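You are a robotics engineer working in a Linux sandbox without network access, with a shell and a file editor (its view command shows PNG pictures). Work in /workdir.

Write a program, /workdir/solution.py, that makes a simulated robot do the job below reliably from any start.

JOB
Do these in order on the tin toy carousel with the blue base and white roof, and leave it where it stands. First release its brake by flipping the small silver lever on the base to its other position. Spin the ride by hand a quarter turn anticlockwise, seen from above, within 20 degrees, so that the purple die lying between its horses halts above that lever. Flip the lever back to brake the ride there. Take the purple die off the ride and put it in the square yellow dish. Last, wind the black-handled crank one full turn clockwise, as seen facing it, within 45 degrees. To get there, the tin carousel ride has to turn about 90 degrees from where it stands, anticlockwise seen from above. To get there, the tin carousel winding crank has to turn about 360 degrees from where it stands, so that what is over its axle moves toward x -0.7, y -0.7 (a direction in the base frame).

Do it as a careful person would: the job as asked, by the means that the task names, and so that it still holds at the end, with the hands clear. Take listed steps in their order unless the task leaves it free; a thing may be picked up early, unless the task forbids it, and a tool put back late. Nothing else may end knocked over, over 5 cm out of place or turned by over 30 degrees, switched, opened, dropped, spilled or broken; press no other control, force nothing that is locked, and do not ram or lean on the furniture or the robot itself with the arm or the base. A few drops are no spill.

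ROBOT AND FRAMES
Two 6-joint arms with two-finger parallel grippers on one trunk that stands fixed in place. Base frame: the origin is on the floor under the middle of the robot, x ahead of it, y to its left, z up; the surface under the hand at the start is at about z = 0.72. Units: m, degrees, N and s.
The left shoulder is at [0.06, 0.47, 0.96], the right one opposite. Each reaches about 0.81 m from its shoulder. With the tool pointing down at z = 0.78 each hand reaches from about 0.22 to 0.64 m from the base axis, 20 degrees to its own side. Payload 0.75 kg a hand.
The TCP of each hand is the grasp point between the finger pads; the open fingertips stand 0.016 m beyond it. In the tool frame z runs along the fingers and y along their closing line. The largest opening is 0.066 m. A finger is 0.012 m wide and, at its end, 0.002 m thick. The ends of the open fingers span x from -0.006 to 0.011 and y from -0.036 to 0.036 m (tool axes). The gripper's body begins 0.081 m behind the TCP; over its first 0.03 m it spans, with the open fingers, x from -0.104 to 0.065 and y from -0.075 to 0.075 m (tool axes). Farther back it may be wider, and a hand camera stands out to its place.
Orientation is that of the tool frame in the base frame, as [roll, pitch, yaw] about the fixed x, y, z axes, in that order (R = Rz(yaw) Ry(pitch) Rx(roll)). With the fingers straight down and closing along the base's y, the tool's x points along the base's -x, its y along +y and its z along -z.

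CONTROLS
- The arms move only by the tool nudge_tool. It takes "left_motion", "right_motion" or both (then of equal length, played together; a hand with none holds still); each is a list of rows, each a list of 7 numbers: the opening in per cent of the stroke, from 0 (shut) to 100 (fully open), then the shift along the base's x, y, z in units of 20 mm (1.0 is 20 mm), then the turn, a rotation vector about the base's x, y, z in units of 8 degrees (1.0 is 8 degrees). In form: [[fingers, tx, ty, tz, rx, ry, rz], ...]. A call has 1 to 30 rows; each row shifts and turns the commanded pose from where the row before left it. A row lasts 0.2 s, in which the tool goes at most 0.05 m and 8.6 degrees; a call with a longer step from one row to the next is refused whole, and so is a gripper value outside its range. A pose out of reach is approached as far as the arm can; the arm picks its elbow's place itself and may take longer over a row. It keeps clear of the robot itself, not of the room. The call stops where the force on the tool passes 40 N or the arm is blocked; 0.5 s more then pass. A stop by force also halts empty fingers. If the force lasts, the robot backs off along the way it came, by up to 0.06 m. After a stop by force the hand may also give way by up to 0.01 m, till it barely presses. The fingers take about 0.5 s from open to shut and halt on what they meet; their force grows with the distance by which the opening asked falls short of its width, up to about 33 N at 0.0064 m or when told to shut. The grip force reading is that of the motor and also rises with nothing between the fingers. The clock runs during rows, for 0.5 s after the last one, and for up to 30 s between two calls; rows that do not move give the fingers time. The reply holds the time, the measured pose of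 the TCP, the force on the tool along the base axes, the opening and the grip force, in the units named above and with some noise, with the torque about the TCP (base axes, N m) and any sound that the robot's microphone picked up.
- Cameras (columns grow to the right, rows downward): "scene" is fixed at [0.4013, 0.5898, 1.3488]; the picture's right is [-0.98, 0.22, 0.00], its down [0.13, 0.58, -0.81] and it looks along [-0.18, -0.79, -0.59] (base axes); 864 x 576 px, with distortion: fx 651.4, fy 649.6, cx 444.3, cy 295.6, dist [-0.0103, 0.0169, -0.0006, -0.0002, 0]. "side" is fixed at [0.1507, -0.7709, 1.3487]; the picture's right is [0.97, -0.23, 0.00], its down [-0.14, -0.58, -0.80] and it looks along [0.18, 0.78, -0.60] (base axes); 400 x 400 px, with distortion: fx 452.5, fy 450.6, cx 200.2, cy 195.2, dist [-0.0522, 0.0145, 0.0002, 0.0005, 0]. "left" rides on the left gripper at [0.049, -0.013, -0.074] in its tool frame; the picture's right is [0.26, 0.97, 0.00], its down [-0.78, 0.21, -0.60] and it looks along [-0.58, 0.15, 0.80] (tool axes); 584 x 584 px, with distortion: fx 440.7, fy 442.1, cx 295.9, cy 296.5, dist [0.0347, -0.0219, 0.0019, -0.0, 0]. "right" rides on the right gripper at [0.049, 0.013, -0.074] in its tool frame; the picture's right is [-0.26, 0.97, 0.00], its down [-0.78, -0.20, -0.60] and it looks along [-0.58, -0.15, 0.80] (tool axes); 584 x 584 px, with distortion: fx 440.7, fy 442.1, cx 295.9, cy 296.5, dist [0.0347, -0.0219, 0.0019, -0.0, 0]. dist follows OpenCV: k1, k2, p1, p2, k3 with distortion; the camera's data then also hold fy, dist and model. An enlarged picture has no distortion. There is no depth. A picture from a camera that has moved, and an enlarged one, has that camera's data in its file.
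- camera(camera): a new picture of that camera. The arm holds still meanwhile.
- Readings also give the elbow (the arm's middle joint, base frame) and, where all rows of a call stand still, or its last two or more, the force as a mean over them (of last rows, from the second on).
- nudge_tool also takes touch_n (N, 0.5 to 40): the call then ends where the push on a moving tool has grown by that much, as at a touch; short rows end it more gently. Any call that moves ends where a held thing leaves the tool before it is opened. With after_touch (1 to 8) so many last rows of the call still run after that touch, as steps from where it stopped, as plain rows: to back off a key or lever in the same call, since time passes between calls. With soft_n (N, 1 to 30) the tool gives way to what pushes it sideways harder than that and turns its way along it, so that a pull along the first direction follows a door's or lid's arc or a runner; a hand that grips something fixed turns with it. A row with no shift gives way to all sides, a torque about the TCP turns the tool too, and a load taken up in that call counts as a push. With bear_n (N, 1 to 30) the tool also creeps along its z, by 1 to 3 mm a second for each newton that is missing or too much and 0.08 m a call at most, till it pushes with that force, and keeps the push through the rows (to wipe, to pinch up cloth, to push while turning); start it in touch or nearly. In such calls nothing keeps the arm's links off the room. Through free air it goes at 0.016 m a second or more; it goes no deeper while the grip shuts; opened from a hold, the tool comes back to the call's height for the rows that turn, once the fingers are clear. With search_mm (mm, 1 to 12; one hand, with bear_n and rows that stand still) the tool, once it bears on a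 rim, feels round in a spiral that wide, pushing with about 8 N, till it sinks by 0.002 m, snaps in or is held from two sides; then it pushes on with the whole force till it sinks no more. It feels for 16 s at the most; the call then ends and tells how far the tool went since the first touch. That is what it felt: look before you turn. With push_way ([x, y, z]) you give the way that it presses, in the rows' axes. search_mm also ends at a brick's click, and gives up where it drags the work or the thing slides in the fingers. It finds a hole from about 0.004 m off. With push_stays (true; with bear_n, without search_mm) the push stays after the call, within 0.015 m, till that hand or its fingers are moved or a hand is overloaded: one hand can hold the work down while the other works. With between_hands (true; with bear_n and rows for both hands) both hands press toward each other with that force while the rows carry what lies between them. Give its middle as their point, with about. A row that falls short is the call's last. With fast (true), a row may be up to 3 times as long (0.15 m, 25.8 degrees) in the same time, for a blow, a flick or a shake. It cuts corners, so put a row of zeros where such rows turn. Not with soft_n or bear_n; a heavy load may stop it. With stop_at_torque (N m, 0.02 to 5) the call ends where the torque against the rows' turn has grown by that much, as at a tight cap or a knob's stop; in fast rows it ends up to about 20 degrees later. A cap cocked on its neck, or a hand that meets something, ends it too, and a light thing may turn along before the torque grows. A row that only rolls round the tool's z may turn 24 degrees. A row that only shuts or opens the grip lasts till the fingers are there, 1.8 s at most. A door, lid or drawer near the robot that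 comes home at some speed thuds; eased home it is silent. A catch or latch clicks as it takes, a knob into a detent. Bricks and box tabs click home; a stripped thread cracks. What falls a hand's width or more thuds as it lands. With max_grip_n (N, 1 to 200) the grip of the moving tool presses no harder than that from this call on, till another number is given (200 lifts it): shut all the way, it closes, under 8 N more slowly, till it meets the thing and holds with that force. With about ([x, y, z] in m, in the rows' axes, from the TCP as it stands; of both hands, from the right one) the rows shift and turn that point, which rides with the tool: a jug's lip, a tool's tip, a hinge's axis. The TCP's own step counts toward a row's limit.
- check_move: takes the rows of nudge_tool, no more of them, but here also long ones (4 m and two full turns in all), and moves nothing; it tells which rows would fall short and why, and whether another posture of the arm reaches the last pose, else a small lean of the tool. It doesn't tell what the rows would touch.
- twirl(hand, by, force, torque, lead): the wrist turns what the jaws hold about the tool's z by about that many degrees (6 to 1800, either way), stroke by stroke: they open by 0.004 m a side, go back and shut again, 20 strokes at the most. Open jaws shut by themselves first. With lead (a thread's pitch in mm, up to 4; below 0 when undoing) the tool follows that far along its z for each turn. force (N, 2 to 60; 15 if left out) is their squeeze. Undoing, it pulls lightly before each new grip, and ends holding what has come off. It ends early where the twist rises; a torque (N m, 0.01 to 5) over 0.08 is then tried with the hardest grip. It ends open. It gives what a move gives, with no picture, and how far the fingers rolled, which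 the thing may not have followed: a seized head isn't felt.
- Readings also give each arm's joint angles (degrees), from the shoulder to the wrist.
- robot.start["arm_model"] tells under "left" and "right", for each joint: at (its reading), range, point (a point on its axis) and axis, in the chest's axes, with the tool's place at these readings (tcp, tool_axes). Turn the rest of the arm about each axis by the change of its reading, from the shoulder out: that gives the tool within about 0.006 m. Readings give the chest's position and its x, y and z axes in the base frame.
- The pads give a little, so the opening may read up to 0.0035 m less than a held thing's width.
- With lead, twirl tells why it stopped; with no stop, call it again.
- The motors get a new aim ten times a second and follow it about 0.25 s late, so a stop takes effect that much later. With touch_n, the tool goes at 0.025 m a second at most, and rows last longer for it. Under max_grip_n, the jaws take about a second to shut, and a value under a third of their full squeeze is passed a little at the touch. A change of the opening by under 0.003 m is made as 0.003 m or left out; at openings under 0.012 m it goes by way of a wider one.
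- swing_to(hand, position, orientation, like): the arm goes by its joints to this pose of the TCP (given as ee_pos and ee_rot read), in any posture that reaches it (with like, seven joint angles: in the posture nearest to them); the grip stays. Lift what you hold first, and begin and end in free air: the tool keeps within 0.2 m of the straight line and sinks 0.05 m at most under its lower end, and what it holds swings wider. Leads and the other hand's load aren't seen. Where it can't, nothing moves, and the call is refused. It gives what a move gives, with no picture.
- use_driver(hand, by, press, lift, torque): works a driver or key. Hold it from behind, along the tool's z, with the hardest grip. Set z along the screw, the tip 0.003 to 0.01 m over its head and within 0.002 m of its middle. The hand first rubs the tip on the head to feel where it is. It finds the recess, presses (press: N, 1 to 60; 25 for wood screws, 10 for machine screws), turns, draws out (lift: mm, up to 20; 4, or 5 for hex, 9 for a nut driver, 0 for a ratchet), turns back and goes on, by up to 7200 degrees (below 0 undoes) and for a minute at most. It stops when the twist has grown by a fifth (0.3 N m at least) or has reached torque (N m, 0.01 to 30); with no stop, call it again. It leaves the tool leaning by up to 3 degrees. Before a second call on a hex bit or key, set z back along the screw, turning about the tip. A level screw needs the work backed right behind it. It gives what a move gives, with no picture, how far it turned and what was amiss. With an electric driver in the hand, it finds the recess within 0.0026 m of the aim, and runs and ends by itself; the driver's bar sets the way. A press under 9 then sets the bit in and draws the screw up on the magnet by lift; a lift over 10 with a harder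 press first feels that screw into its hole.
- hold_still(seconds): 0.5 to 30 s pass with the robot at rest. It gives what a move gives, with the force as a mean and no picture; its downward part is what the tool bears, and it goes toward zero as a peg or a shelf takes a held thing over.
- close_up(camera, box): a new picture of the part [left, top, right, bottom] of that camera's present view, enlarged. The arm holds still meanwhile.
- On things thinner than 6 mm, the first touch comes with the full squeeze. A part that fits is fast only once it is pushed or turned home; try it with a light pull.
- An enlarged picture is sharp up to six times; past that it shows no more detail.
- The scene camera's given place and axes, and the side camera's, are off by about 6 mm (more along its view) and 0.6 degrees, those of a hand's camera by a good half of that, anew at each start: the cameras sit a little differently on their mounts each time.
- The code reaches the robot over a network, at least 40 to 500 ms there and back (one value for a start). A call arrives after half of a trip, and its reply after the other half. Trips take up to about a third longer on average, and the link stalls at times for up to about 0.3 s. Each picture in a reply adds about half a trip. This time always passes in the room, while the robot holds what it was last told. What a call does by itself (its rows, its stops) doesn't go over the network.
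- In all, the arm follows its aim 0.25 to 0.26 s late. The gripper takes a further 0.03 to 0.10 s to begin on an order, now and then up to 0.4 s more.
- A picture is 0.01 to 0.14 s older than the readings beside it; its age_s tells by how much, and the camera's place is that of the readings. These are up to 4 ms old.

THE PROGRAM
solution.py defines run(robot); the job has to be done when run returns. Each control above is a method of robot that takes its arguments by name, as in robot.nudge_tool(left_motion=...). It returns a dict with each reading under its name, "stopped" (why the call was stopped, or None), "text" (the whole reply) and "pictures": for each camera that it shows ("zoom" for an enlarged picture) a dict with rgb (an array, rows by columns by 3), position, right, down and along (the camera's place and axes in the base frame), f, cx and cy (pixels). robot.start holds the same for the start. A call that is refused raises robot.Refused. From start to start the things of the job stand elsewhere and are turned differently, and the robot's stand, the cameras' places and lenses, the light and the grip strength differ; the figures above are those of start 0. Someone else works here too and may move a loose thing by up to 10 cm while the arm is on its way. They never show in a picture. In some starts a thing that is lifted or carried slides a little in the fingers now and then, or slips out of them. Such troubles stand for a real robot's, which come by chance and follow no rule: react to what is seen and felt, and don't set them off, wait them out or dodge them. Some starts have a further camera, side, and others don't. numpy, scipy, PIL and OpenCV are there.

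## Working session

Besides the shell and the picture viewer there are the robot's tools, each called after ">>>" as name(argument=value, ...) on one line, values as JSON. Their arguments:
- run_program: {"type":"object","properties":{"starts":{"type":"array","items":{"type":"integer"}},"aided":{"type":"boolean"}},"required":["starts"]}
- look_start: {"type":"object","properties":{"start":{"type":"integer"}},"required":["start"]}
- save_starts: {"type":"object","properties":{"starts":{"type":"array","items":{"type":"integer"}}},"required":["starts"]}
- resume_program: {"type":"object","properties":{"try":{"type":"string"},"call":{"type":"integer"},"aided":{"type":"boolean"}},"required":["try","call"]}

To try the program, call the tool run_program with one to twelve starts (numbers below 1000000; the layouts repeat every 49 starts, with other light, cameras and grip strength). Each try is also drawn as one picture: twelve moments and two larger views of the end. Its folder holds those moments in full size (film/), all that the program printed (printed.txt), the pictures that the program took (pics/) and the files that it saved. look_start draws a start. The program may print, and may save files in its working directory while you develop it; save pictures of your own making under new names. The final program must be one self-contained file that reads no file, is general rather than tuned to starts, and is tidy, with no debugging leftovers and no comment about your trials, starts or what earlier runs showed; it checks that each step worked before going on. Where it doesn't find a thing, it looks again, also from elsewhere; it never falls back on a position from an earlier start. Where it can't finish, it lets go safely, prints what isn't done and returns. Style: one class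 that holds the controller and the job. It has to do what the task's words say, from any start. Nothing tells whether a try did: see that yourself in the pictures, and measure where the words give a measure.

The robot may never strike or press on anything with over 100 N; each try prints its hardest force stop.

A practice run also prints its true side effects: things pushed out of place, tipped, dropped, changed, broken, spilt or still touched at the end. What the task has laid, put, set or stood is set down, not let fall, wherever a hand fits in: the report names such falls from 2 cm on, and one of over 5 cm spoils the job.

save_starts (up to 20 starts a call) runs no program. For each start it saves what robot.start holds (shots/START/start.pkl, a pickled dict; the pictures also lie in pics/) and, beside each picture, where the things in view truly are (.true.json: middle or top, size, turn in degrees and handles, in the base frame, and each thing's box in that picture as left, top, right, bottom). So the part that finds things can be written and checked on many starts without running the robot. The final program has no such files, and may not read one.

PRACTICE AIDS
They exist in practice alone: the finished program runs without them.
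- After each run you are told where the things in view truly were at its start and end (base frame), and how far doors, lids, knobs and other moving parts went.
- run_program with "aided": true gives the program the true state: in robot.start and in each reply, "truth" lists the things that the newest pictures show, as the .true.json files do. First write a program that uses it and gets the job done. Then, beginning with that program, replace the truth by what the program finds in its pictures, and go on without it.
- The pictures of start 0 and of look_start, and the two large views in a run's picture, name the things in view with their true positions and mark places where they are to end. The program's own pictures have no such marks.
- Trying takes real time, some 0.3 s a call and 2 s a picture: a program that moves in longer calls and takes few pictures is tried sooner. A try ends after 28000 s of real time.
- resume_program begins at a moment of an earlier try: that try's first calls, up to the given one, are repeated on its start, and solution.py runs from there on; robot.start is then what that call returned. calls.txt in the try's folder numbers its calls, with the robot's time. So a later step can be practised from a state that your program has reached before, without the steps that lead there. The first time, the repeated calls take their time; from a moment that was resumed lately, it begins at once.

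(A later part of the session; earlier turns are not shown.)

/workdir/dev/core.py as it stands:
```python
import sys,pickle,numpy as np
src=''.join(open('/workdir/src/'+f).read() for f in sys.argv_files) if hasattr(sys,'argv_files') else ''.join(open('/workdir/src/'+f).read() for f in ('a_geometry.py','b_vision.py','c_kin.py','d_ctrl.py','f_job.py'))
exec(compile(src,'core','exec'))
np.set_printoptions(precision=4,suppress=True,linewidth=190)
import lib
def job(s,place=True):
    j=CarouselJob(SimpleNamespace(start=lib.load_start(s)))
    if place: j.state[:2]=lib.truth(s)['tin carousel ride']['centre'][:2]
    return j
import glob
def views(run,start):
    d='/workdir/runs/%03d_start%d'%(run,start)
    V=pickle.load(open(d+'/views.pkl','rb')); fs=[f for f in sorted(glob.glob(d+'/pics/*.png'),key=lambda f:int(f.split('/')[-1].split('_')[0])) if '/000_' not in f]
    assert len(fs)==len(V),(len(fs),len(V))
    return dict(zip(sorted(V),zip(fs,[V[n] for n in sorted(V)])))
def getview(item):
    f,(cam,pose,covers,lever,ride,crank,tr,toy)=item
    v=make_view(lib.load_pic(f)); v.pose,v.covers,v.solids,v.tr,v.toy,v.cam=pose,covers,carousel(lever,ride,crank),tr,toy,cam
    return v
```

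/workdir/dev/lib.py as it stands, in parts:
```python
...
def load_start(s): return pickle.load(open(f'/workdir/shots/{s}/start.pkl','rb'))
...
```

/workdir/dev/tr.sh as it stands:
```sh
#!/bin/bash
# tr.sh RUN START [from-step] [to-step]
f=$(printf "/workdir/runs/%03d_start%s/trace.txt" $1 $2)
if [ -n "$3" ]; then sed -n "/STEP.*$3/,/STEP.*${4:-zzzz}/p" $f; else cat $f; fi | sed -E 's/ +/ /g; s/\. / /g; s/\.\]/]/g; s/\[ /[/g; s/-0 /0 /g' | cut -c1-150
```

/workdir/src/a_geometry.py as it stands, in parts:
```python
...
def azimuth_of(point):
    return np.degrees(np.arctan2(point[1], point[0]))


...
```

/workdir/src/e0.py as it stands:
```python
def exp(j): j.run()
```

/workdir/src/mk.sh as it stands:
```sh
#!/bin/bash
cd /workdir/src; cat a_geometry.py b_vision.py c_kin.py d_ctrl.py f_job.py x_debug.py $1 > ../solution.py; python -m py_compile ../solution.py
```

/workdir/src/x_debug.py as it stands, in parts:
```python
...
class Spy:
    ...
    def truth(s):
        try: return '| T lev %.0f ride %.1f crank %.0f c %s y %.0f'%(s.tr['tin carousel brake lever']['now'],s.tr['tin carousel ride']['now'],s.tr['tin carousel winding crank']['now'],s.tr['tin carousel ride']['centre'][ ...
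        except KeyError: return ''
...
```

```bash
cd /workdir/dev; for s in 19 30 37 17; do echo == $s; ./tr.sh 27 $s putting winding | cut -c1-140; done
```

```text
== 19
STEP 111 putting the die in the dish
 overlap 112 True 663/698
 dish 112 [-3.8 -364.8 0 ] T [-43 -332 12]
 dish none 113
 plan r 99 0.0s [] merit 110.0 score 108.2 q [-11 -14 138 43 42 47]
 overlap 116 True 454/483
 dish 116 [-37.2 -318.2 0 ] T [-43 -332 12]
 plan r 27 0.0s [] merit 91.2 score 89.5 q [89 6 115 -46 63 50]
 look 119 r m 0.90 h 287 jump [-0.1 0.2 0.2] 0.2 ride 89.4 crank -1 yaw -1.5 | T lev 0 ride 88.8 crank 0 c [0.47, -0.05] y 0
 parts lever -25 [1 0.68] ride 0.63/0.40 [8.6 0 -5.1 -1.8]
 look 120 r m 0.91 h 289 jump [0.1 0 0.1] 0.0 ride 89.4 crank -1 yaw -1.5 | T lev 0 ride 88.8 crank 0 c [0.47, -0.05] y 0
 die 120 [-35.6 17.9 122.8] yaw 20 sc 0.67 T [-36 18 123] yaw 17
 die 121 [-35.7 18 122.8] yaw 20 sc 0.72 T [-36 18 123] yaw 17
 dish none 120
 plan r 25 0.0s [11.3568 19 4 2 7.8264 -3.556 ] merit -39.4 score -41.6 q [79 26 112 -93 62 -45]
 plan l 25 0.0s [11.3568 19 4 2 7.8264 -3.556 ] merit -39.4 score -49.4 q [82 56 52 -71 86 -71]
 grip 124 r F [-1 0 -10] w 23.8 g 0
 look 129 r m 0.81 h 145 jump [0.6 -0.7 -0.6] 0.3 ride 89.0 crank -1 yaw -1.3 | T lev 0 ride 88.8 crank 0 c [0.47, -0.05] y 0
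 die 129 [-36.4 17.5 122.8] yaw 17 sc 0.66 T [-36 18 123] yaw 17
 glide 129 130 r err [-1.1 -0.1 -2.3] F [-6 -13 6] w 23.8 g 0 | T lev 0 ride 88.8 crank 0 c [0.47, -0.05] y 0
 look 131 r m 0.60 h 106 jump [0.1 -0.3 0.3] 0.1 ride 88.9 crank -1 yaw -1.3 | T lev 0 ride 88.8 crank 0 c [0.47, -0.05] y 0
 die 131 [-35.8 18.3 122.8] yaw 17 sc 0.77 T [-36 18 123] yaw 17
 glide 131 134 r err [0.5 0.9 0.6] F [1 0 -5] w 23.8 g 0 | T lev 0 ride 88.8 crank 0 c [0.47, -0.05] y 0
 look 135 r m 0.74 h 72 jump [0.8 -0.6 0 ] 0.1 ride 89.3 crank -1 yaw -1.3 | T lev 0 ride 88.8 crank 0 c [0.47, -0.05] y 0
 die 135 [-36 17.7 122.8] yaw 18 sc 0.61 T [-36 18 123] yaw 17
 glide 135 136 r err [-0.2 1.2 -0.6] F [-8 -13 6] w 23.8 g 0 | T lev 0 ride 88.3 crank 0 c [0.47, -0.05] y 0
 grip 137 r F [-7 -12 8] w 16.9 g 28
 plan r 72 0.0s [-180 70 0.0747] merit 21.3 score 19.5 q [12 33 94 5 73 11]
 overlap 145 True 246/269
 grip 148 r F [6 1 4] w 33.1 g 0
 plan r 89 0.0s [] merit 65.6 score 63.7 q [29 -8 127 -11 41 139]
 die 152 [-48.7 -323.2 10 ] yaw 0 sc 0.46 T [-48 -327 13] yaw 2
 die 153 [-45.8 -329.2 10 ] yaw 2 sc 0.51 T [-48 -327 13] yaw 2
 overlap 152 True 382/395
 dish 152 [-43.5 -328.4 0 ] T [-43 -332 12]
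STEP 153 winding the crank
== 30
STEP 89 putting the die in the dish
 overlap 90 True 604/623
 dish 90 [-37.6 -386.7 0 ] T [-51 -366 12]
 dish none 91
 plan r 104 0.0s [] merit 98.9 score 98.0 q [32 12 107 140 -60 48]
 overlap 95 True 482/482
 dish 95 [-51.8 -361.7 0 ] T [-51 -366 12]
 plan r 27 0.0s [] merit 85.0 score 83.9 q [87 16 108 116 -51 -15]
 look 99 r m 0.81 h 258 jump [0.8 0.1 -0.8] 0.1 ride 87.6 crank 0 yaw 0.4 | T lev 0 ride 87.6 crank 0 c [0.52, -0.05] y 0
 parts lever -25 [1 1] ride 0.57/0.38 [8.2 0 -4.6 -0.8]
 look 100 r m 0.82 h 262 jump [0.3 0 0 ] 0.0 ride 87.6 crank 0 yaw 0.4 | T lev 0 ride 87.6 crank 0 c [0.52, -0.05] y 0
 die 100 [-30.7 -2.4 122.8] yaw 29 sc 0.39 T [-32 -1 123] yaw 38
 die 101 [-31.3 -1 122.8] yaw 39 sc 0.72 T [-32 -1 123] yaw 38
 dish none 100
 plan r 28 0.0s [-5.4237 19 5 3 8.1893 -1.1397] merit -14.1 score -16.4 q [75 37 90 -81 71 -55]
 plan l 28 0.0s [-5.4237 19 5 3 8.1893 -1.1397] merit -14.1 score -19.1 q [76 44 78 -83 64 -63]
 grip 105 r F [2 -2 -9] w 29.0 g 0
 look 110 r m 0.75 h 150 jump [0.5 -0.2 -2.8] 0.2 ride 87.7 crank 0 yaw 0.5 | T lev 0 ride 87.6 crank 0 c [0.52, -0.05] y 0
 die 110 [-31.4 -0.4 122.8] yaw 36 sc 0.80 T [-32 -1 123] yaw 38
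 glide 110 114 r err [-0.5 -0.4 -1.5] F [7 16 -11] w 29.0 g 0 | T lev 0 ride 87.6 crank 0 c [0.52, -0.05] y 0
 look 115 r m 0.41 h 60 jump [0.1 0.2 -0.4] 0.1 ride 87.7 crank 0 yaw 0.5 | T lev 0 ride 87.6 crank 0 c [0.52, -0.05] y 0
 die 115 [-30.3 0.4 122.8] yaw 36 sc 0.88 T [-32 -1 123] yaw 38
 glide 115 117 r err [-0.3 -0.2 0 ] F [-6 -11 6] w 29.0 g 0 | T lev 0 ride 87.6 crank 0 c [0.52, -0.05] y 0
 look 118 r m 0.82 h 53 jump [-0.2 -0.2 -1.2] 0.1 ride 87.9 crank 0 yaw 0.5 | T lev 0 ride 87.6 crank 0 c [0.52, -0.05] y 0
 die 118 [-32 0.3 122.8] yaw 37 sc 0.76 T [-32 -1 123] yaw 38
 glide 118 120 r err [-4.6 3.5 -2.5] F [-9 -4 -7] w 28.0 g 0 | T lev 0 ride 85.6 crank 0 c [0.52, -0.05] y 0
 grip 121 r F [-7 -10 -0] w 24.1 g 24
 plan r 72 0.0s [-180 70 0.0684] merit 19.8 score 18.2 q [8 39 84 2 77 6]
 overlap 129 True 256/256
 grip 132 r F [-4 -1 -1] w 39.9 g 0
 plan r 101 0.0s [] merit 76.7 score 75.4 q [53 14 120 -49 75 -20]
 die 135 [-32.7 -377.9 10 ] yaw 28 sc 0.47 T [-43 -371 13] yaw 26
 die 136 [-32.6 -377.7 10 ] yaw 25 sc 0.49 T [-43 -371 13] yaw 26
 overlap 135 True 457/490
 dish 135 [-52.1 -367 0 ] T [-51 -366 12]
STEP 136 winding the crank
== 37
STEP 90 putting the die in the dish
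 overlap 91 True 459/496
 dish 91 [24.5 -346.8 0 ] T [28 -344 12]
 dish none 92
 plan r 93 0.0s [] merit 110.0 score 98.1 q [-8 60 34 37 116 -8]
 overlap 95 True 522/531
 dish 95 [29.8 -339.9 0 ] T [28 -344 12]
 plan r 30 0.0s [] merit 92.7 score 90.3 q [92 34 95 -78 79 -15]
 look 100 r m 0.84 h 275 jump [0 0.7 0 ] 0.0 ride 88.2 crank -1 yaw -0.0 | T lev 0 ride 88.1 crank 0 c [0.52, 0.05] y 0
 parts lever -25 [1 0.86] ride 0.62/0.40 [9.3 0 -4.9 -2 ]
 look 101 r m 0.84 h 274 jump [0.1 0 0 ] 0.0 ride 88.1 crank -1 yaw -0.0 | T lev 0 ride 88.1 crank 0 c [0.52, 0.05] y 0
 die 101 [-29.8 -17.1 122.8] yaw 23 sc 0.63 T [-31 -16 123] yaw 46
 die 102 [-31.6 -16.2 122.8] yaw 42 sc 0.72 T [-31 -16 123] yaw 46
 dish none 101
 plan r 22 0.0s None
 plan l 22 0.0s [-19.8502 19 4 2 7.6866 -1.6693] merit -18.4 score -20.8 q [66 23 118 -114 48 -38]
 grip 105 l F [-2 0 -4] w 27.0 g 0
 look 110 l m 0.75 h 132 jump [-0.2 -2.2 -1.1] 0.3 ride 88.1 crank -1 yaw 0.0 | T lev 0 ride 88.1 crank 0 c [0.52, 0.05] y 0
 die 110 [-30.7 -15.8 122.8] yaw 49 sc 0.76 T [-31 -16 123] yaw 46
 glide 110 112 l err [-0.7 -0.6 -1.2] F [-2 2 -6] w 27.0 g 0 | T lev 0 ride 88.1 crank 0 c [0.52, 0.05] y 0
 look 113 l m 0.77 h 119 jump [0.1 0.1 0.2] 0.2 ride 88.2 crank -1 yaw 0.1 | T lev 0 ride 88.1 crank 0 c [0.52, 0.05] y 0
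 die 113 [-30.5 -16.4 122.8] yaw 47 sc 0.77 T [-31 -16 123] yaw 46
 glide 113 117 l err [-0.3 0.7 -2.6] F [5 -8 -9] w 27.0 g 0 | T lev 0 ride 88.1 crank 0 c [0.52, 0.05] y 0
 look 118 l m 0.94 h 59 jump [-0.1 0 -0.1] 0.1 ride 87.8 crank -1 yaw 0.0 | T lev 0 ride 88.1 crank 0 c [0.52, 0.05] y 0
 die 118 [-30.8 -16.6 122.8] yaw 47 sc 0.75 T [-31 -16 123] yaw 46
 glide 118 119 l err [-1.1 0.3 0 ] F [-9 13 6] w 27.0 g 0 | T lev 0 ride 89.2 crank 0 c [0.52, 0.05] y 0
 grip 120 l F [-7 8 6] w 16.9 g 33
 plan l 72 0.1s None
 plan l 153 0.1s [-40 55 0.022] merit 4.9 score 3.1 q [68 48 72 -30 32 -130]
 grip 130 l F [-2 6 1] w 32.8 g 0
 plan r 89 0.0s [] merit 110.0 score 109.0 q [16 21 105 46 76 -12]
 die 138 [-167.4 -144.9 10 ] yaw 51 sc 0.76 T [-167 -146 9] yaw 53
 die 139 [-167.3 -145.1 10 ] yaw 54 sc 0.79 T [-167 -146 9] yaw 53
 dish none 138
 plan r 46 0.0s [-36.4615 80 13 9 19.5098 6.8452] merit 1.6 score -0.3 q [58 36 86 -12 60 -80]
 plan l 46 0.1s [-36.4615 65 13 9 22.0248 5.4164] merit 1.4 score -4.2 q [68 47 70 -19 44 -137]
 grip 141 r F [3 2 -2] w 36.0 g 0
 die 146 [-167.8 -145.7 10 ] yaw 53 sc 0.78 T [-167 -146 9] yaw 53
 glide 146 147 r err [0 0.8 1.5] F [2 4 6] w 36.0 g 0 | T lev 0 ride 85.3 crank 0 c [0.52, 0.05] y 0
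 die 148 [-167.7 -145.6 10 ] yaw 55 sc 0.63 T [-167 -146 9] yaw 53
 glide 148 149 r err [-0.4 0.3 0.1] F [3 4 5] w 36.0 g 0 | T lev 0 ride 85.3 crank 0 c [0.52, 0.05] y 0
 die 150 [-167.4 -145.3 10 ] yaw 59 sc 0.50 T [-167 -146 9] yaw 53
 glide 150 151 r err [0.7 -0.3 -0.3] F [-8 -10 7] w 36.0 g 0 | T lev 0 ride 85.3 crank 0 c [0.52, 0.05] y 0
 grip 152 r F [-8 -12 5] w 16.8 g 33
 plan r 72 0.0s [-180 85 0.08] merit 28.0 score 26.6 q [19 49 62 2 74 19]
 overlap 160 True 257/273
 grip 163 r F [-7 -3 -0] w 32.8 g 0
 plan r 91 0.0s [] merit 65.6 score 64.0 q [31 18 92 -9 49 137]
 die 167 [27.7 -331.9 10 ] yaw 18 sc 0.51 T [29 -341 13] yaw 89
 die 168 [32.5 -345.1 10 ] yaw 90 sc 0.51 T [29 -341 13] yaw 89
 overlap 167 True 361/374
 dish 167 [28.7 -342 0 ] T [29 -344 12]
STEP 168 winding the crank
== 17
STEP 110 putting the die in the dish
 overlap 111 True 476/494
 dish 111 [-121.6 -405.9 0 ] T [-134 -392 12]
 overlap 112 True 459/480
 dish 112 [-127.8 -401.8 0 ] T [-134 -392 12]
 plan r 110 0.0s [] merit 110.0 score 108.7 q [57 28 92 -41 85 -116]
 overlap 116 True 521/524
 dish 116 [-131 -394.3 0 ] T [-134 -392 12]
 plan r 30 0.0s [] merit 93.3 score 92.0 q [92 36 92 -78 80 -17]
 look 119 r m 0.84 h 271 jump [-0.2 0.5 0 ] 0.2 ride 90.3 crank -2 yaw -0.8 | T lev 0 ride 89.9 crank 0 c [0.521, 0.051] y 0
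 parts lever -25 [1 0.7] ride 0.52/0.33 [8.9 0 -5.3 -1.2]
 look 120 r m 0.82 h 265 jump [0.1 0 -0.1] 0.0 ride 90.3 crank -2 yaw -0.8 | T lev 0 ride 89.9 crank 0 c [0.521, 0.051] y 0
 die 120 [-24.2 -10.1 122.8] yaw 32 sc 0.93 T [-24 -10 123] yaw 36
 die 121 [-25.6 -10.3 122.8] yaw 33 sc 0.76 T [-24 -10 123] yaw 36
 dish none 120
 plan r 14 0.1s [-5.652 23 4 2 2.6385 -5.4125] merit -97.0 score -113.5 q [76 54 53 -70 77 -77]
 plan l 14 0.0s [-8.652 19 4 2 6.5096 -2.2071] merit -23.4 score -25.6 q [70 27 109 -97 57 -46]
 grip 124 l F [-1 -1 -10] w 27.0 g 0
 look 128 l m 0.82 h 137 jump [-0.4 -1.8 -1.6] 0.4 ride 90.4 crank -2 yaw -0.6 | T lev 0 ride 89.9 crank 0 c [0.521, 0.051] y 0
 die 128 [-23.5 -10.7 122.8] yaw 36 sc 0.95 T [-24 -10 123] yaw 36
 glide 128 129 l err [-2.3 0.2 -0.8] F [-7 13 6] w 27.0 g 0 | T lev 0 ride 89.9 crank 0 c [0.521, 0.051] y 0
 look 130 l m 0.79 h 110 jump [-0.4 -0.2 -0.6] 0.2 ride 90.7 crank -2 yaw -0.6 | T lev 0 ride 89.9 crank 0 c [0.521, 0.051] y 0
 die 130 [-24.6 -10.7 122.8] yaw 37 sc 0.88 T [-24 -10 123] yaw 36
 glide 130 134 l err [-0.2 0.6 -1.6] F [-8 13 7] w 27.0 g 0 | T lev 0 ride 89.9 crank 0 c [0.521, 0.051] y 0
 look 135 l m 0.89 h 56 jump [-0.8 -0.3 -0.1] 0.2 ride 90.4 crank -2 yaw -0.6 | T lev 0 ride 89.9 crank 0 c [0.521, 0.051] y 0
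 die 135 [-25 -11 122.8] yaw 37 sc 0.82 T [-24 -10 123] yaw 36
 glide 135 137 l err [-1.7 -2.3 -0.8] F [-10 12 7] w 26.6 g 0 | T lev 0 ride 94.7 crank 0 c [0.521, 0.051] y 0
 grip 138 l F [-8 8 6] w 23.8 g 32
 plan l 72 0.1s None
 plan l 154 0.1s [-40 55 0.0322] merit 10.8 score 3.5 q [66 57 54 -23 39 -140]
 grip 147 l F [-2 5 5] w 39.8 g 0
 plan r 89 0.0s [] merit 110.0 score 109.0 q [11 23 101 43 80 -13]
 die 154 [-144.3 -185.3 10 ] yaw 80 sc 0.46 T [-142 -184 9] yaw 5
 die 155 [-145 -188.8 10 ] yaw 7 sc 0.54 T [-142 -184 9] yaw 5
 dish none 154
 plan r 53 0.0s [96.7185 80 13 9 55.464 6.8452] merit 1.6 score -0.2 q [42 28 100 11 47 118]
 plan l 53 0.1s [-68.2815 50 13 9 2.0594 2.417 ] merit -3.7 score -18.0 q [60 45 81 24 15 150]
 grip 157 r F [12 2 8] w 35.8 g 0
 die 160 [-146 -184.9 10 ] yaw 4 sc 0.64 T [-142 -184 9] yaw 5
 glide 160 161 r err [0.6 -1.4 -0.7] F [-10 -12 6] w 35.8 g 0 | T lev 0 ride 88.1 crank 0 c [0.516, 0.054] y 0
 die 162 [-146 -185.6 10 ] yaw 3 sc 0.51 T [-142 -184 9] yaw 5
 glide 162 163 r err [0.7 -0.5 0.4] F [-9 -10 6] w 35.8 g 0 | T lev 0 ride 88.1 crank 0 c [0.516, 0.054] y 0
 die 164 [-146.5 -186 10 ] yaw 1 sc 0.49 T [-142 -184 9] yaw 5
 glide 164 165 r err [0.8 -0.3 0.3] F [-10 -10 6] w 35.8 g 0 | T lev 0 ride 88.1 crank 0 c [0.516, 0.054] y 0
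 grip 166 r F [-4 -5 6] w 17.0 g 32
 plan r 72 0.0s [-180 55 0.0373] merit 11.9 score 10.6 q [16 39 89 10 86 13]
 overlap 172 True 198/208
 grip 175 r F [-12 -3 6] w 33.0 g 0
 plan r 110 0.0s [] merit 74.1 score 72.4 q [70 24 108 -49 85 -77]
 die 179 [-129.1 -400 10 ] yaw 86 sc 0.45 T [-132 -392 13] yaw 89
 die 180 [-134.5 -391.7 10 ] yaw 0 sc 0.44 T [-132 -392 13] yaw 89
 overlap 179 True 394/424
 dish 179 [-133.2 -393.4 0 ] T [-129 -395 12]
STEP 180 winding the crank
```

```bash
cd /workdir/src; ./mk.sh e0.py; cd ../dev; python - <<'E'
from core import *
for s in range(39):
    t=lib.truth(s); c=np.array(t['tin carousel ride']['centre'][:2]); d=t.get('game die'); st=lib.load_start(s)
    print(s,c,None if d is None else '%.3f az %.0f yaw %.0f'%(np.hypot(*(d['centre'][:2]-c)),azimuth_of(d['centre'][:2]-c),d['yaw']%90), t.get('finished badge dish',{}).get('centre'), 'side' in st['pictures'])
E
```

```text
0 [0.52 0.  ] 0.049 az 85 yaw 51 [0.428, -0.324, 0.732] True
1 [ 0.52 -0.05] 0.064 az 97 yaw 21 [0.455, -0.35, 0.732] True
2 [0.52 0.  ] 0.038 az 90 yaw 11 [0.439, -0.361, 0.732] True
3 [0.52 0.  ] 0.103 az 96 yaw 55 [0.512, -0.349, 0.732] True
4 [0.57 0.  ] 0.055 az 81 yaw 28 [0.445, -0.399, 0.732] True
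5 [0.57 0.1 ] 0.055 az 109 yaw 80 [0.457, -0.269, 0.732] True
6 [ 0.52 -0.05] 0.037 az 93 yaw 1 [0.552, -0.405, 0.732] True
7 [ 0.52 -0.05] 0.073 az 78 yaw 55 [0.46, -0.346, 0.732] True
8 [ 0.52 -0.1 ] 0.065 az 94 yaw 26 [0.437, -0.439, 0.732] True
9 [0.52 0.05] 0.066 az 102 yaw 45 [0.411, -0.309, 0.732] True
10 [ 0.57 -0.05] 0.067 az 89 yaw 41 [0.425, -0.432, 0.732] True
11 [0.57 0.  ] 0.085 az 79 yaw 11 [0.532, -0.365, 0.732] True
12 [0.52 0.  ] 0.095 az 83 yaw 1 [0.434, -0.404, 0.732] True
13 [ 0.52 -0.1 ] 0.076 az 95 yaw 77 [0.553, -0.47, 0.732] True
14 [0.52 0.  ] 0.050 az 71 yaw 30 [0.464, -0.383, 0.732] True
15 [ 0.52 -0.1 ] 0.062 az 104 yaw 17 [0.5, -0.483, 0.732] True
16 [0.52 0.05] 0.102 az 86 yaw 51 [0.385, -0.309, 0.732] True
17 [0.52 0.05] 0.026 az 113 yaw 35 [0.387, -0.341, 0.732] True
18 [ 0.52 -0.05] 0.076 az 91 yaw 83 [0.441, -0.417, 0.732] True
19 [ 0.47 -0.05] 0.040 az 65 yaw 17 [0.427, -0.382, 0.732] True
20 [0.57 0.  ] 0.044 az 76 yaw 89 [0.397, -0.352, 0.732] True
21 [ 0.52 -0.05] 0.057 az 83 yaw 62 [0.441, -0.423, 0.732] True
22 [0.52 0.05] 0.052 az 79 yaw 15 [0.5, -0.308, 0.732] True
23 [ 0.52 -0.05] 0.074 az 92 yaw 33 [0.399, -0.378, 0.732] True
24 [0.57 0.  ] 0.044 az 94 yaw 55 [0.394, -0.364, 0.732] True
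25 [ 0.52 -0.1 ] 0.088 az 102 yaw 22 [0.527, -0.416, 0.732] True
26 [ 0.57 -0.05] 0.038 az 90 yaw 1 [0.408, -0.359, 0.732] True
27 [ 0.52 -0.05] 0.044 az 77 yaw 3 [0.503, -0.439, 0.732] True
28 [0.52 0.  ] 0.049 az 91 yaw 6 [0.338, -0.331, 0.732] True
29 [ 0.57 -0.1 ] 0.105 az 100 yaw 57 [0.536, -0.464, 0.732] True
30 [ 0.52 -0.05] 0.032 az 94 yaw 40 [0.469, -0.416, 0.732] True
31 [0.57 0.  ] 0.049 az 84 yaw 41 [0.406, -0.26, 0.732] True
32 [ 0.47 -0.05] 0.074 az 75 yaw 75 [0.345, -0.429, 0.732] True
33 [ 0.52 -0.1 ] 0.097 az 82 yaw 7 [0.535, -0.45, 0.732] True
34 [ 0.52 -0.05] 0.069 az 99 yaw 46 [0.438, -0.435, 0.732] True
35 [ 0.52 -0.05] 0.063 az 72 yaw 66 [0.343, -0.344, 0.732] True
36 [ 0.52 -0.05] 0.064 az 75 yaw 81 [0.374, -0.354, 0.732] True
37 [0.52 0.05] 0.034 az 120 yaw 48 [0.548, -0.294, 0.732] True
38 [0.52 0.  ] 0.096 az 82 yaw 49 [0.481, -0.314, 0.732] True
```

>>> run_program(starts=[54,52,57,59,78,81,65,73], aided=true)

```text
start 54: the program ran to its end; ended at 568 s after 308 calls; force stops 0; side effects: none; picture: runs/028_start54/film.png
truly, at the start (base frame, m): tin carousel brake lever middle [0.43, 0.101, 0.763], turned to -0.0 degrees (shut 0.0, open 50.0); tin carousel ride middle [0.57, 0.1, 0.95], turned to 0.0 degrees (shut 0.0, open 360.0); game die middle [0.552, 0.152, 0.843], turned 170.0 degrees; finished badge dish middle [0.457, -0.269, 0.732], turned 174.0 degrees; tin carousel winding crank middle [0.454, 0.216, 0.744], turned to -0.0 degrees (shut 0.0, open 360.0); tin carousel middle [0.57, 0.1, 0.773], turned -135.0 degrees
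truly, at the end (base frame, m): tin carousel brake lever middle [0.427, 0.098, 0.763], turned to -0.0 degrees (shut 0.0, open 50.0); tin carousel ride middle [0.566, 0.103, 0.95], turned to 86.6 degrees (shut 0.0, open 360.0); game die middle [0.453, -0.27, 0.733], turned -92.0 degrees; finished badge dish middle [0.457, -0.269, 0.732], turned 174.0 degrees; tin carousel winding crank middle [0.445, 0.213, 0.744], turned to 357.6 degrees (shut 0.0, open 360.0); toy truck middle [0.38, -0.46, 0.733], turned -140.0 degrees; toy robot middle [0.41, -0.62, 0.786], turned -90.0 degrees
truly, parts that move: tin carousel brake lever turns from 0 (shut) to 50 (open) degrees: -0 at the start, -0 to 50 on the way, -0 at the end; tin carousel ride turns from 0 (shut) to 360 (open) degrees: 0 at the start, -2.2 to 94.7 on the way, 86.6 at the end; tin carousel winding crank turns from 0 (shut) to 360 (open) degrees: -0 at the start, -0.3 to 357.6 on the way, 357.6 at the end
The job is done.
cpu 54

start 52: the program ran to its end; ended at 439 s after 271 calls; force stops 0; side effects: none; picture: runs/028_start52/film.png
truly, at the start (base frame, m): tin carousel brake lever middle [0.38, 0.001, 0.763], turned to -0.0 degrees (shut 0.0, open 50.0); tin carousel ride middle [0.52, 0.0, 0.95], turned to 0.0 degrees (shut 0.0, open 360.0); game die middle [0.509, 0.102, 0.843], turned -125.0 degrees; finished badge dish middle [0.512, -0.349, 0.732], turned -153.0 degrees; tin carousel winding crank middle [0.404, 0.116, 0.744], turned to -0.0 degrees (shut 0.0, open 360.0); tin carousel middle [0.52, 0.0, 0.773], turned -135.0 degrees
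truly, at the end (base frame, m): tin carousel brake lever middle [0.38, 0.001, 0.763], turned to -0.0 degrees (shut 0.0, open 50.0); tin carousel ride middle [0.519, 0.001, 0.95], turned to 91.5 degrees (shut 0.0, open 360.0); game die middle [0.518, -0.342, 0.733], turned 112.0 degrees; finished badge dish middle [0.512, -0.349, 0.732], turned -153.0 degrees; tin carousel winding crank middle [0.4, 0.114, 0.744], turned to 354.7 degrees (shut 0.0, open 360.0); toy truck middle [0.33, -0.56, 0.733], turned -140.0 degrees
truly, parts that move: tin carousel brake lever turns from 0 (shut) to 50 (open) degrees: -0 at the start, -0 to 50 on the way, -0 at the end; tin carousel ride turns from 0 (shut) to 360 (open) degrees: 0 at the start, -1.3 to 91.7 on the way, 91.5 at the end; tin carousel winding crank turns from 0 (shut) to 360 (open) degrees: -0 at the start, -0.5 to 354.7 on the way, 354.7 at the end
The job is done.
cpu 51

start 57: the program ran to its end; ended at 456 s after 275 calls; force stops 0; side effects: none; picture: runs/028_start57/film.png
truly, at the start (base frame, m): tin carousel brake lever middle [0.38, -0.099, 0.763], turned to -0.0 degrees (shut 0.0, open 50.0); tin carousel ride middle [0.52, -0.1, 0.95], turned to 0.0 degrees (shut 0.0, open 360.0); game die middle [0.515, -0.035, 0.843], turned 26.0 degrees; finished badge dish middle [0.437, -0.439, 0.732], turned 62.0 degrees; tin carousel winding crank middle [0.404, 0.016, 0.744], turned to -0.0 degrees (shut 0.0, open 360.0); tin carousel middle [0.52, -0.1, 0.773], turned -135.0 degrees
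truly, at the end (base frame, m): tin carousel brake lever middle [0.381, -0.097, 0.763], turned to -0.0 degrees (shut 0.0, open 50.0); tin carousel ride middle [0.521, -0.1, 0.95], turned to 90.9 degrees (shut 0.0, open 360.0); game die middle [0.429, -0.449, 0.733], turned -76.0 degrees; finished badge dish middle [0.437, -0.439, 0.732], turned 62.0 degrees; tin carousel winding crank middle [0.403, 0.014, 0.744], turned to 352.5 degrees (shut 0.0, open 360.0); toy truck middle [0.33, -0.66, 0.733], turned -140.0 degrees
truly, parts that move: tin carousel brake lever turns from 0 (shut) to 50 (open) degrees: -0 at the start, -0 to 50 on the way, -0 at the end; tin carousel ride turns from 0 (shut) to 360 (open) degrees: 0 at the start, -1.2 to 90.9 on the way, 90.9 at the end; tin carousel winding crank turns from 0 (shut) to 360 (open) degrees: -0 at the start, -0 to 352.5 on the way, 352.5 at the end
The job is done.
cpu 56

start 59: the program ran to its end; ended at 452 s after 276 calls; force stops 0; side effects: none; picture: runs/028_start59/film.png
truly, at the start (base frame, m): tin carousel brake lever middle [0.43, -0.049, 0.763], turned to -0.0 degrees (shut 0.0, open 50.0); tin carousel ride middle [0.57, -0.05, 0.95], turned to 0.0 degrees (shut 0.0, open 360.0); game die middle [0.571, 0.017, 0.843], turned 131.0 degrees; finished badge dish middle [0.425, -0.432, 0.732], turned 100.0 degrees; tin carousel winding crank middle [0.454, 0.066, 0.744], turned to -0.0 degrees (shut 0.0, open 360.0); tin carousel middle [0.57, -0.05, 0.773], turned -135.0 degrees
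truly, at the end (base frame, m): tin carousel brake lever middle [0.431, -0.049, 0.763], turned to -0.0 degrees (shut 0.0, open 50.0); tin carousel ride middle [0.571, -0.05, 0.95], turned to 93.8 degrees (shut 0.0, open 360.0); game die middle [0.419, -0.427, 0.733], turned 139.0 degrees; finished badge dish middle [0.425, -0.432, 0.732], turned 100.0 degrees; tin carousel winding crank middle [0.453, 0.065, 0.744], turned to 357.0 degrees (shut 0.0, open 360.0); toy truck middle [0.38, -0.61, 0.733], turned -140.0 degrees
truly, parts that move: tin carousel brake lever turns from 0 (shut) to 50 (open) degrees: -0 at the start, -0 to 50 on the way, -0 at the end; tin carousel ride turns from 0 (shut) to 360 (open) degrees: 0 at the start, -1 to 93.9 on the way, 93.8 at the end; tin carousel winding crank turns from 0 (shut) to 360 (open) degrees: -0 at the start, -0.2 to 357 on the way, 357 at the end
The job is done.
cpu 52

start 78: the program ran to its end; ended at 581 s after 283 calls; force stops 0; side effects: none; picture: runs/028_start78/film.png
truly, at the start (base frame, m): tin carousel brake lever middle [0.43, -0.099, 0.763], turned to -0.0 degrees (shut 0.0, open 50.0); tin carousel ride middle [0.57, -0.1, 0.95], turned to 0.0 degrees (shut 0.0, open 360.0); game die middle [0.552, 0.003, 0.843], turned -33.0 degrees; finished badge dish middle [0.536, -0.464, 0.732], turned -156.0 degrees; tin carousel winding crank middle [0.454, 0.016, 0.744], turned to -0.0 degrees (shut 0.0, open 360.0); tin carousel middle [0.57, -0.1, 0.773], turned -135.0 degrees
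truly, at the end (base frame, m): tin carousel brake lever middle [0.429, -0.099, 0.763], turned to -0.0 degrees (shut 0.0, open 50.0); tin carousel ride middle [0.569, -0.1, 0.95], turned to 89.1 degrees (shut 0.0, open 360.0); game die middle [0.531, -0.462, 0.733], turned -91.0 degrees; finished badge dish middle [0.538, -0.464, 0.732], turned -156.0 degrees; tin carousel winding crank middle [0.45, 0.013, 0.744], turned to 353.3 degrees (shut 0.0, open 360.0)
truly, parts that move: tin carousel brake lever turns from 0 (shut) to 50 (open) degrees: -0 at the start, -0 to 50 on the way, -0 at the end; tin carousel ride turns from 0 (shut) to 360 (open) degrees: 0 at the start, -1 to 89.1 on the way, 89.1 at the end; tin carousel winding crank turns from 0 (shut) to 360 (open) degrees: -0 at the start, -0.3 to 353.3 on the way, 353.3 at the end
The job is done.
cpu 53

start 81: the program ran to its end; ended at 456 s after 267 calls; force stops 0; side effects: none; picture: runs/028_start81/film.png
truly, at the start (base frame, m): tin carousel brake lever middle [0.33, -0.049, 0.763], turned to -0.0 degrees (shut 0.0, open 50.0); tin carousel ride middle [0.47, -0.05, 0.95], turned to 0.0 degrees (shut 0.0, open 360.0); game die middle [0.489, 0.022, 0.843], turned 165.0 degrees; finished badge dish middle [0.345, -0.429, 0.732], turned 142.0 degrees; tin carousel winding crank middle [0.354, 0.066, 0.744], turned to -0.0 degrees (shut 0.0, open 360.0); tin carousel middle [0.47, -0.05, 0.773], turned -135.0 degrees; toy van middle [0.73, -0.23, 0.839], turned 8.0 degrees
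truly, at the end (base frame, m): tin carousel brake lever middle [0.329, -0.05, 0.763], turned to -0.0 degrees (shut 0.0, open 50.0); tin carousel ride middle [0.469, -0.049, 0.95], turned to 90.8 degrees (shut 0.0, open 360.0); game die middle [0.352, -0.429, 0.733], turned 91.0 degrees; finished badge dish middle [0.345, -0.429, 0.732], turned 142.0 degrees; tin carousel winding crank middle [0.348, 0.063, 0.744], turned to 353.4 degrees (shut 0.0, open 360.0); toy truck middle [0.28, -0.61, 0.733], turned -140.0 degrees
truly, parts that move: tin carousel brake lever turns from 0 (shut) to 50 (open) degrees: -0 at the start, -0 to 50 on the way, -0 at the end; tin carousel ride turns from 0 (shut) to 360 (open) degrees: 0 at the start, -1.1 to 91.4 on the way, 90.8 at the end; tin carousel winding crank turns from 0 (shut) to 360 (open) degrees: -0 at the start, -0.8 to 353.4 on the way, 353.4 at the end
The job is done.
cpu 47

start 65: the program ran to its end; ended at 377 s after 242 calls; force stops 0; side effects: none; picture: runs/028_start65/film.png
truly, at the start (base frame, m): tin carousel brake lever middle [0.38, 0.051, 0.763], turned to -0.0 degrees (shut 0.0, open 50.0); tin carousel ride middle [0.52, 0.05, 0.95], turned to 0.0 degrees (shut 0.0, open 360.0); game die middle [0.528, 0.152, 0.843], turned -38.0 degrees; finished badge dish middle [0.385, -0.309, 0.732], turned -2.0 degrees; tin carousel winding crank middle [0.404, 0.166, 0.744], turned to -0.0 degrees (shut 0.0, open 360.0); tin carousel middle [0.52, 0.05, 0.773], turned -135.0 degrees
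truly, at the end (base frame, m): tin carousel brake lever middle [0.378, 0.05, 0.763], turned to -0.0 degrees (shut 0.0, open 50.0); tin carousel ride middle [0.518, 0.051, 0.95], turned to 89.3 degrees (shut 0.0, open 360.0); game die middle [0.375, -0.31, 0.733], turned -3.0 degrees; finished badge dish middle [0.385, -0.309, 0.732], turned -2.0 degrees; tin carousel winding crank middle [0.397, 0.162, 0.744], turned to 352.4 degrees (shut 0.0, open 360.0); toy truck middle [0.33, -0.51, 0.733], turned -140.0 degrees; toy robot middle [0.36, -0.67, 0.786], turned -90.0 degrees; soft dusting brush middle [0.48, -0.57, 0.74], turned -90.0 degrees
truly, parts that move: tin carousel brake lever turns from 0 (shut) to 50 (open) degrees: -0 at the start, -0 to 50 on the way, -0 at the end; tin carousel ride turns from 0 (shut) to 360 (open) degrees: 0 at the start, -1.1 to 90 on the way, 89.3 at the end; tin carousel winding crank turns from 0 (shut) to 360 (open) degrees: -0 at the start, -0.6 to 352.4 on the way, 352.4 at the end
The job is done.
cpu 44

start 73: the program ran to its end; ended at 474 s after 253 calls; force stops 0; side effects: none; picture: runs/028_start73/film.png
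truly, at the start (base frame, m): tin carousel brake lever middle [0.43, 0.001, 0.763], turned to -0.0 degrees (shut 0.0, open 50.0); tin carousel ride middle [0.57, 0.0, 0.95], turned to -0.0 degrees (shut 0.0, open 360.0); game die middle [0.567, 0.044, 0.843], turned -125.0 degrees; finished badge dish middle [0.394, -0.364, 0.732], turned 124.0 degrees; tin carousel winding crank middle [0.454, 0.116, 0.744], turned to 0.0 degrees (shut 0.0, open 360.0); tin carousel middle [0.57, 0.0, 0.773], turned -135.0 degrees
truly, at the end (base frame, m): tin carousel brake lever middle [0.429, 0.0, 0.763], turned to -0.0 degrees (shut 0.0, open 50.0); tin carousel ride middle [0.569, 0.001, 0.95], turned to 94.5 degrees (shut 0.0, open 360.0); game die middle [0.403, -0.361, 0.733], turned 165.0 degrees; finished badge dish middle [0.393, -0.364, 0.732], turned 124.0 degrees; tin carousel winding crank middle [0.446, 0.109, 0.745], turned to 345.0 degrees (shut 0.0, open 360.0); toy truck middle [0.38, -0.56, 0.733], turned -140.0 degrees
truly, parts that move: tin carousel brake lever turns from 0 (shut) to 50 (open) degrees: -0 at the start, -0 to 50 on the way, -0 at the end; tin carousel ride turns from 0 (shut) to 360 (open) degrees: -0 at the start, -1.3 to 94.6 on the way, 94.5 at the end; tin carousel winding crank turns from 0 (shut) to 360 (open) degrees: 0 at the start, 0 to 345 on the way, 345 at the end
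The job is done.
cpu 50
```

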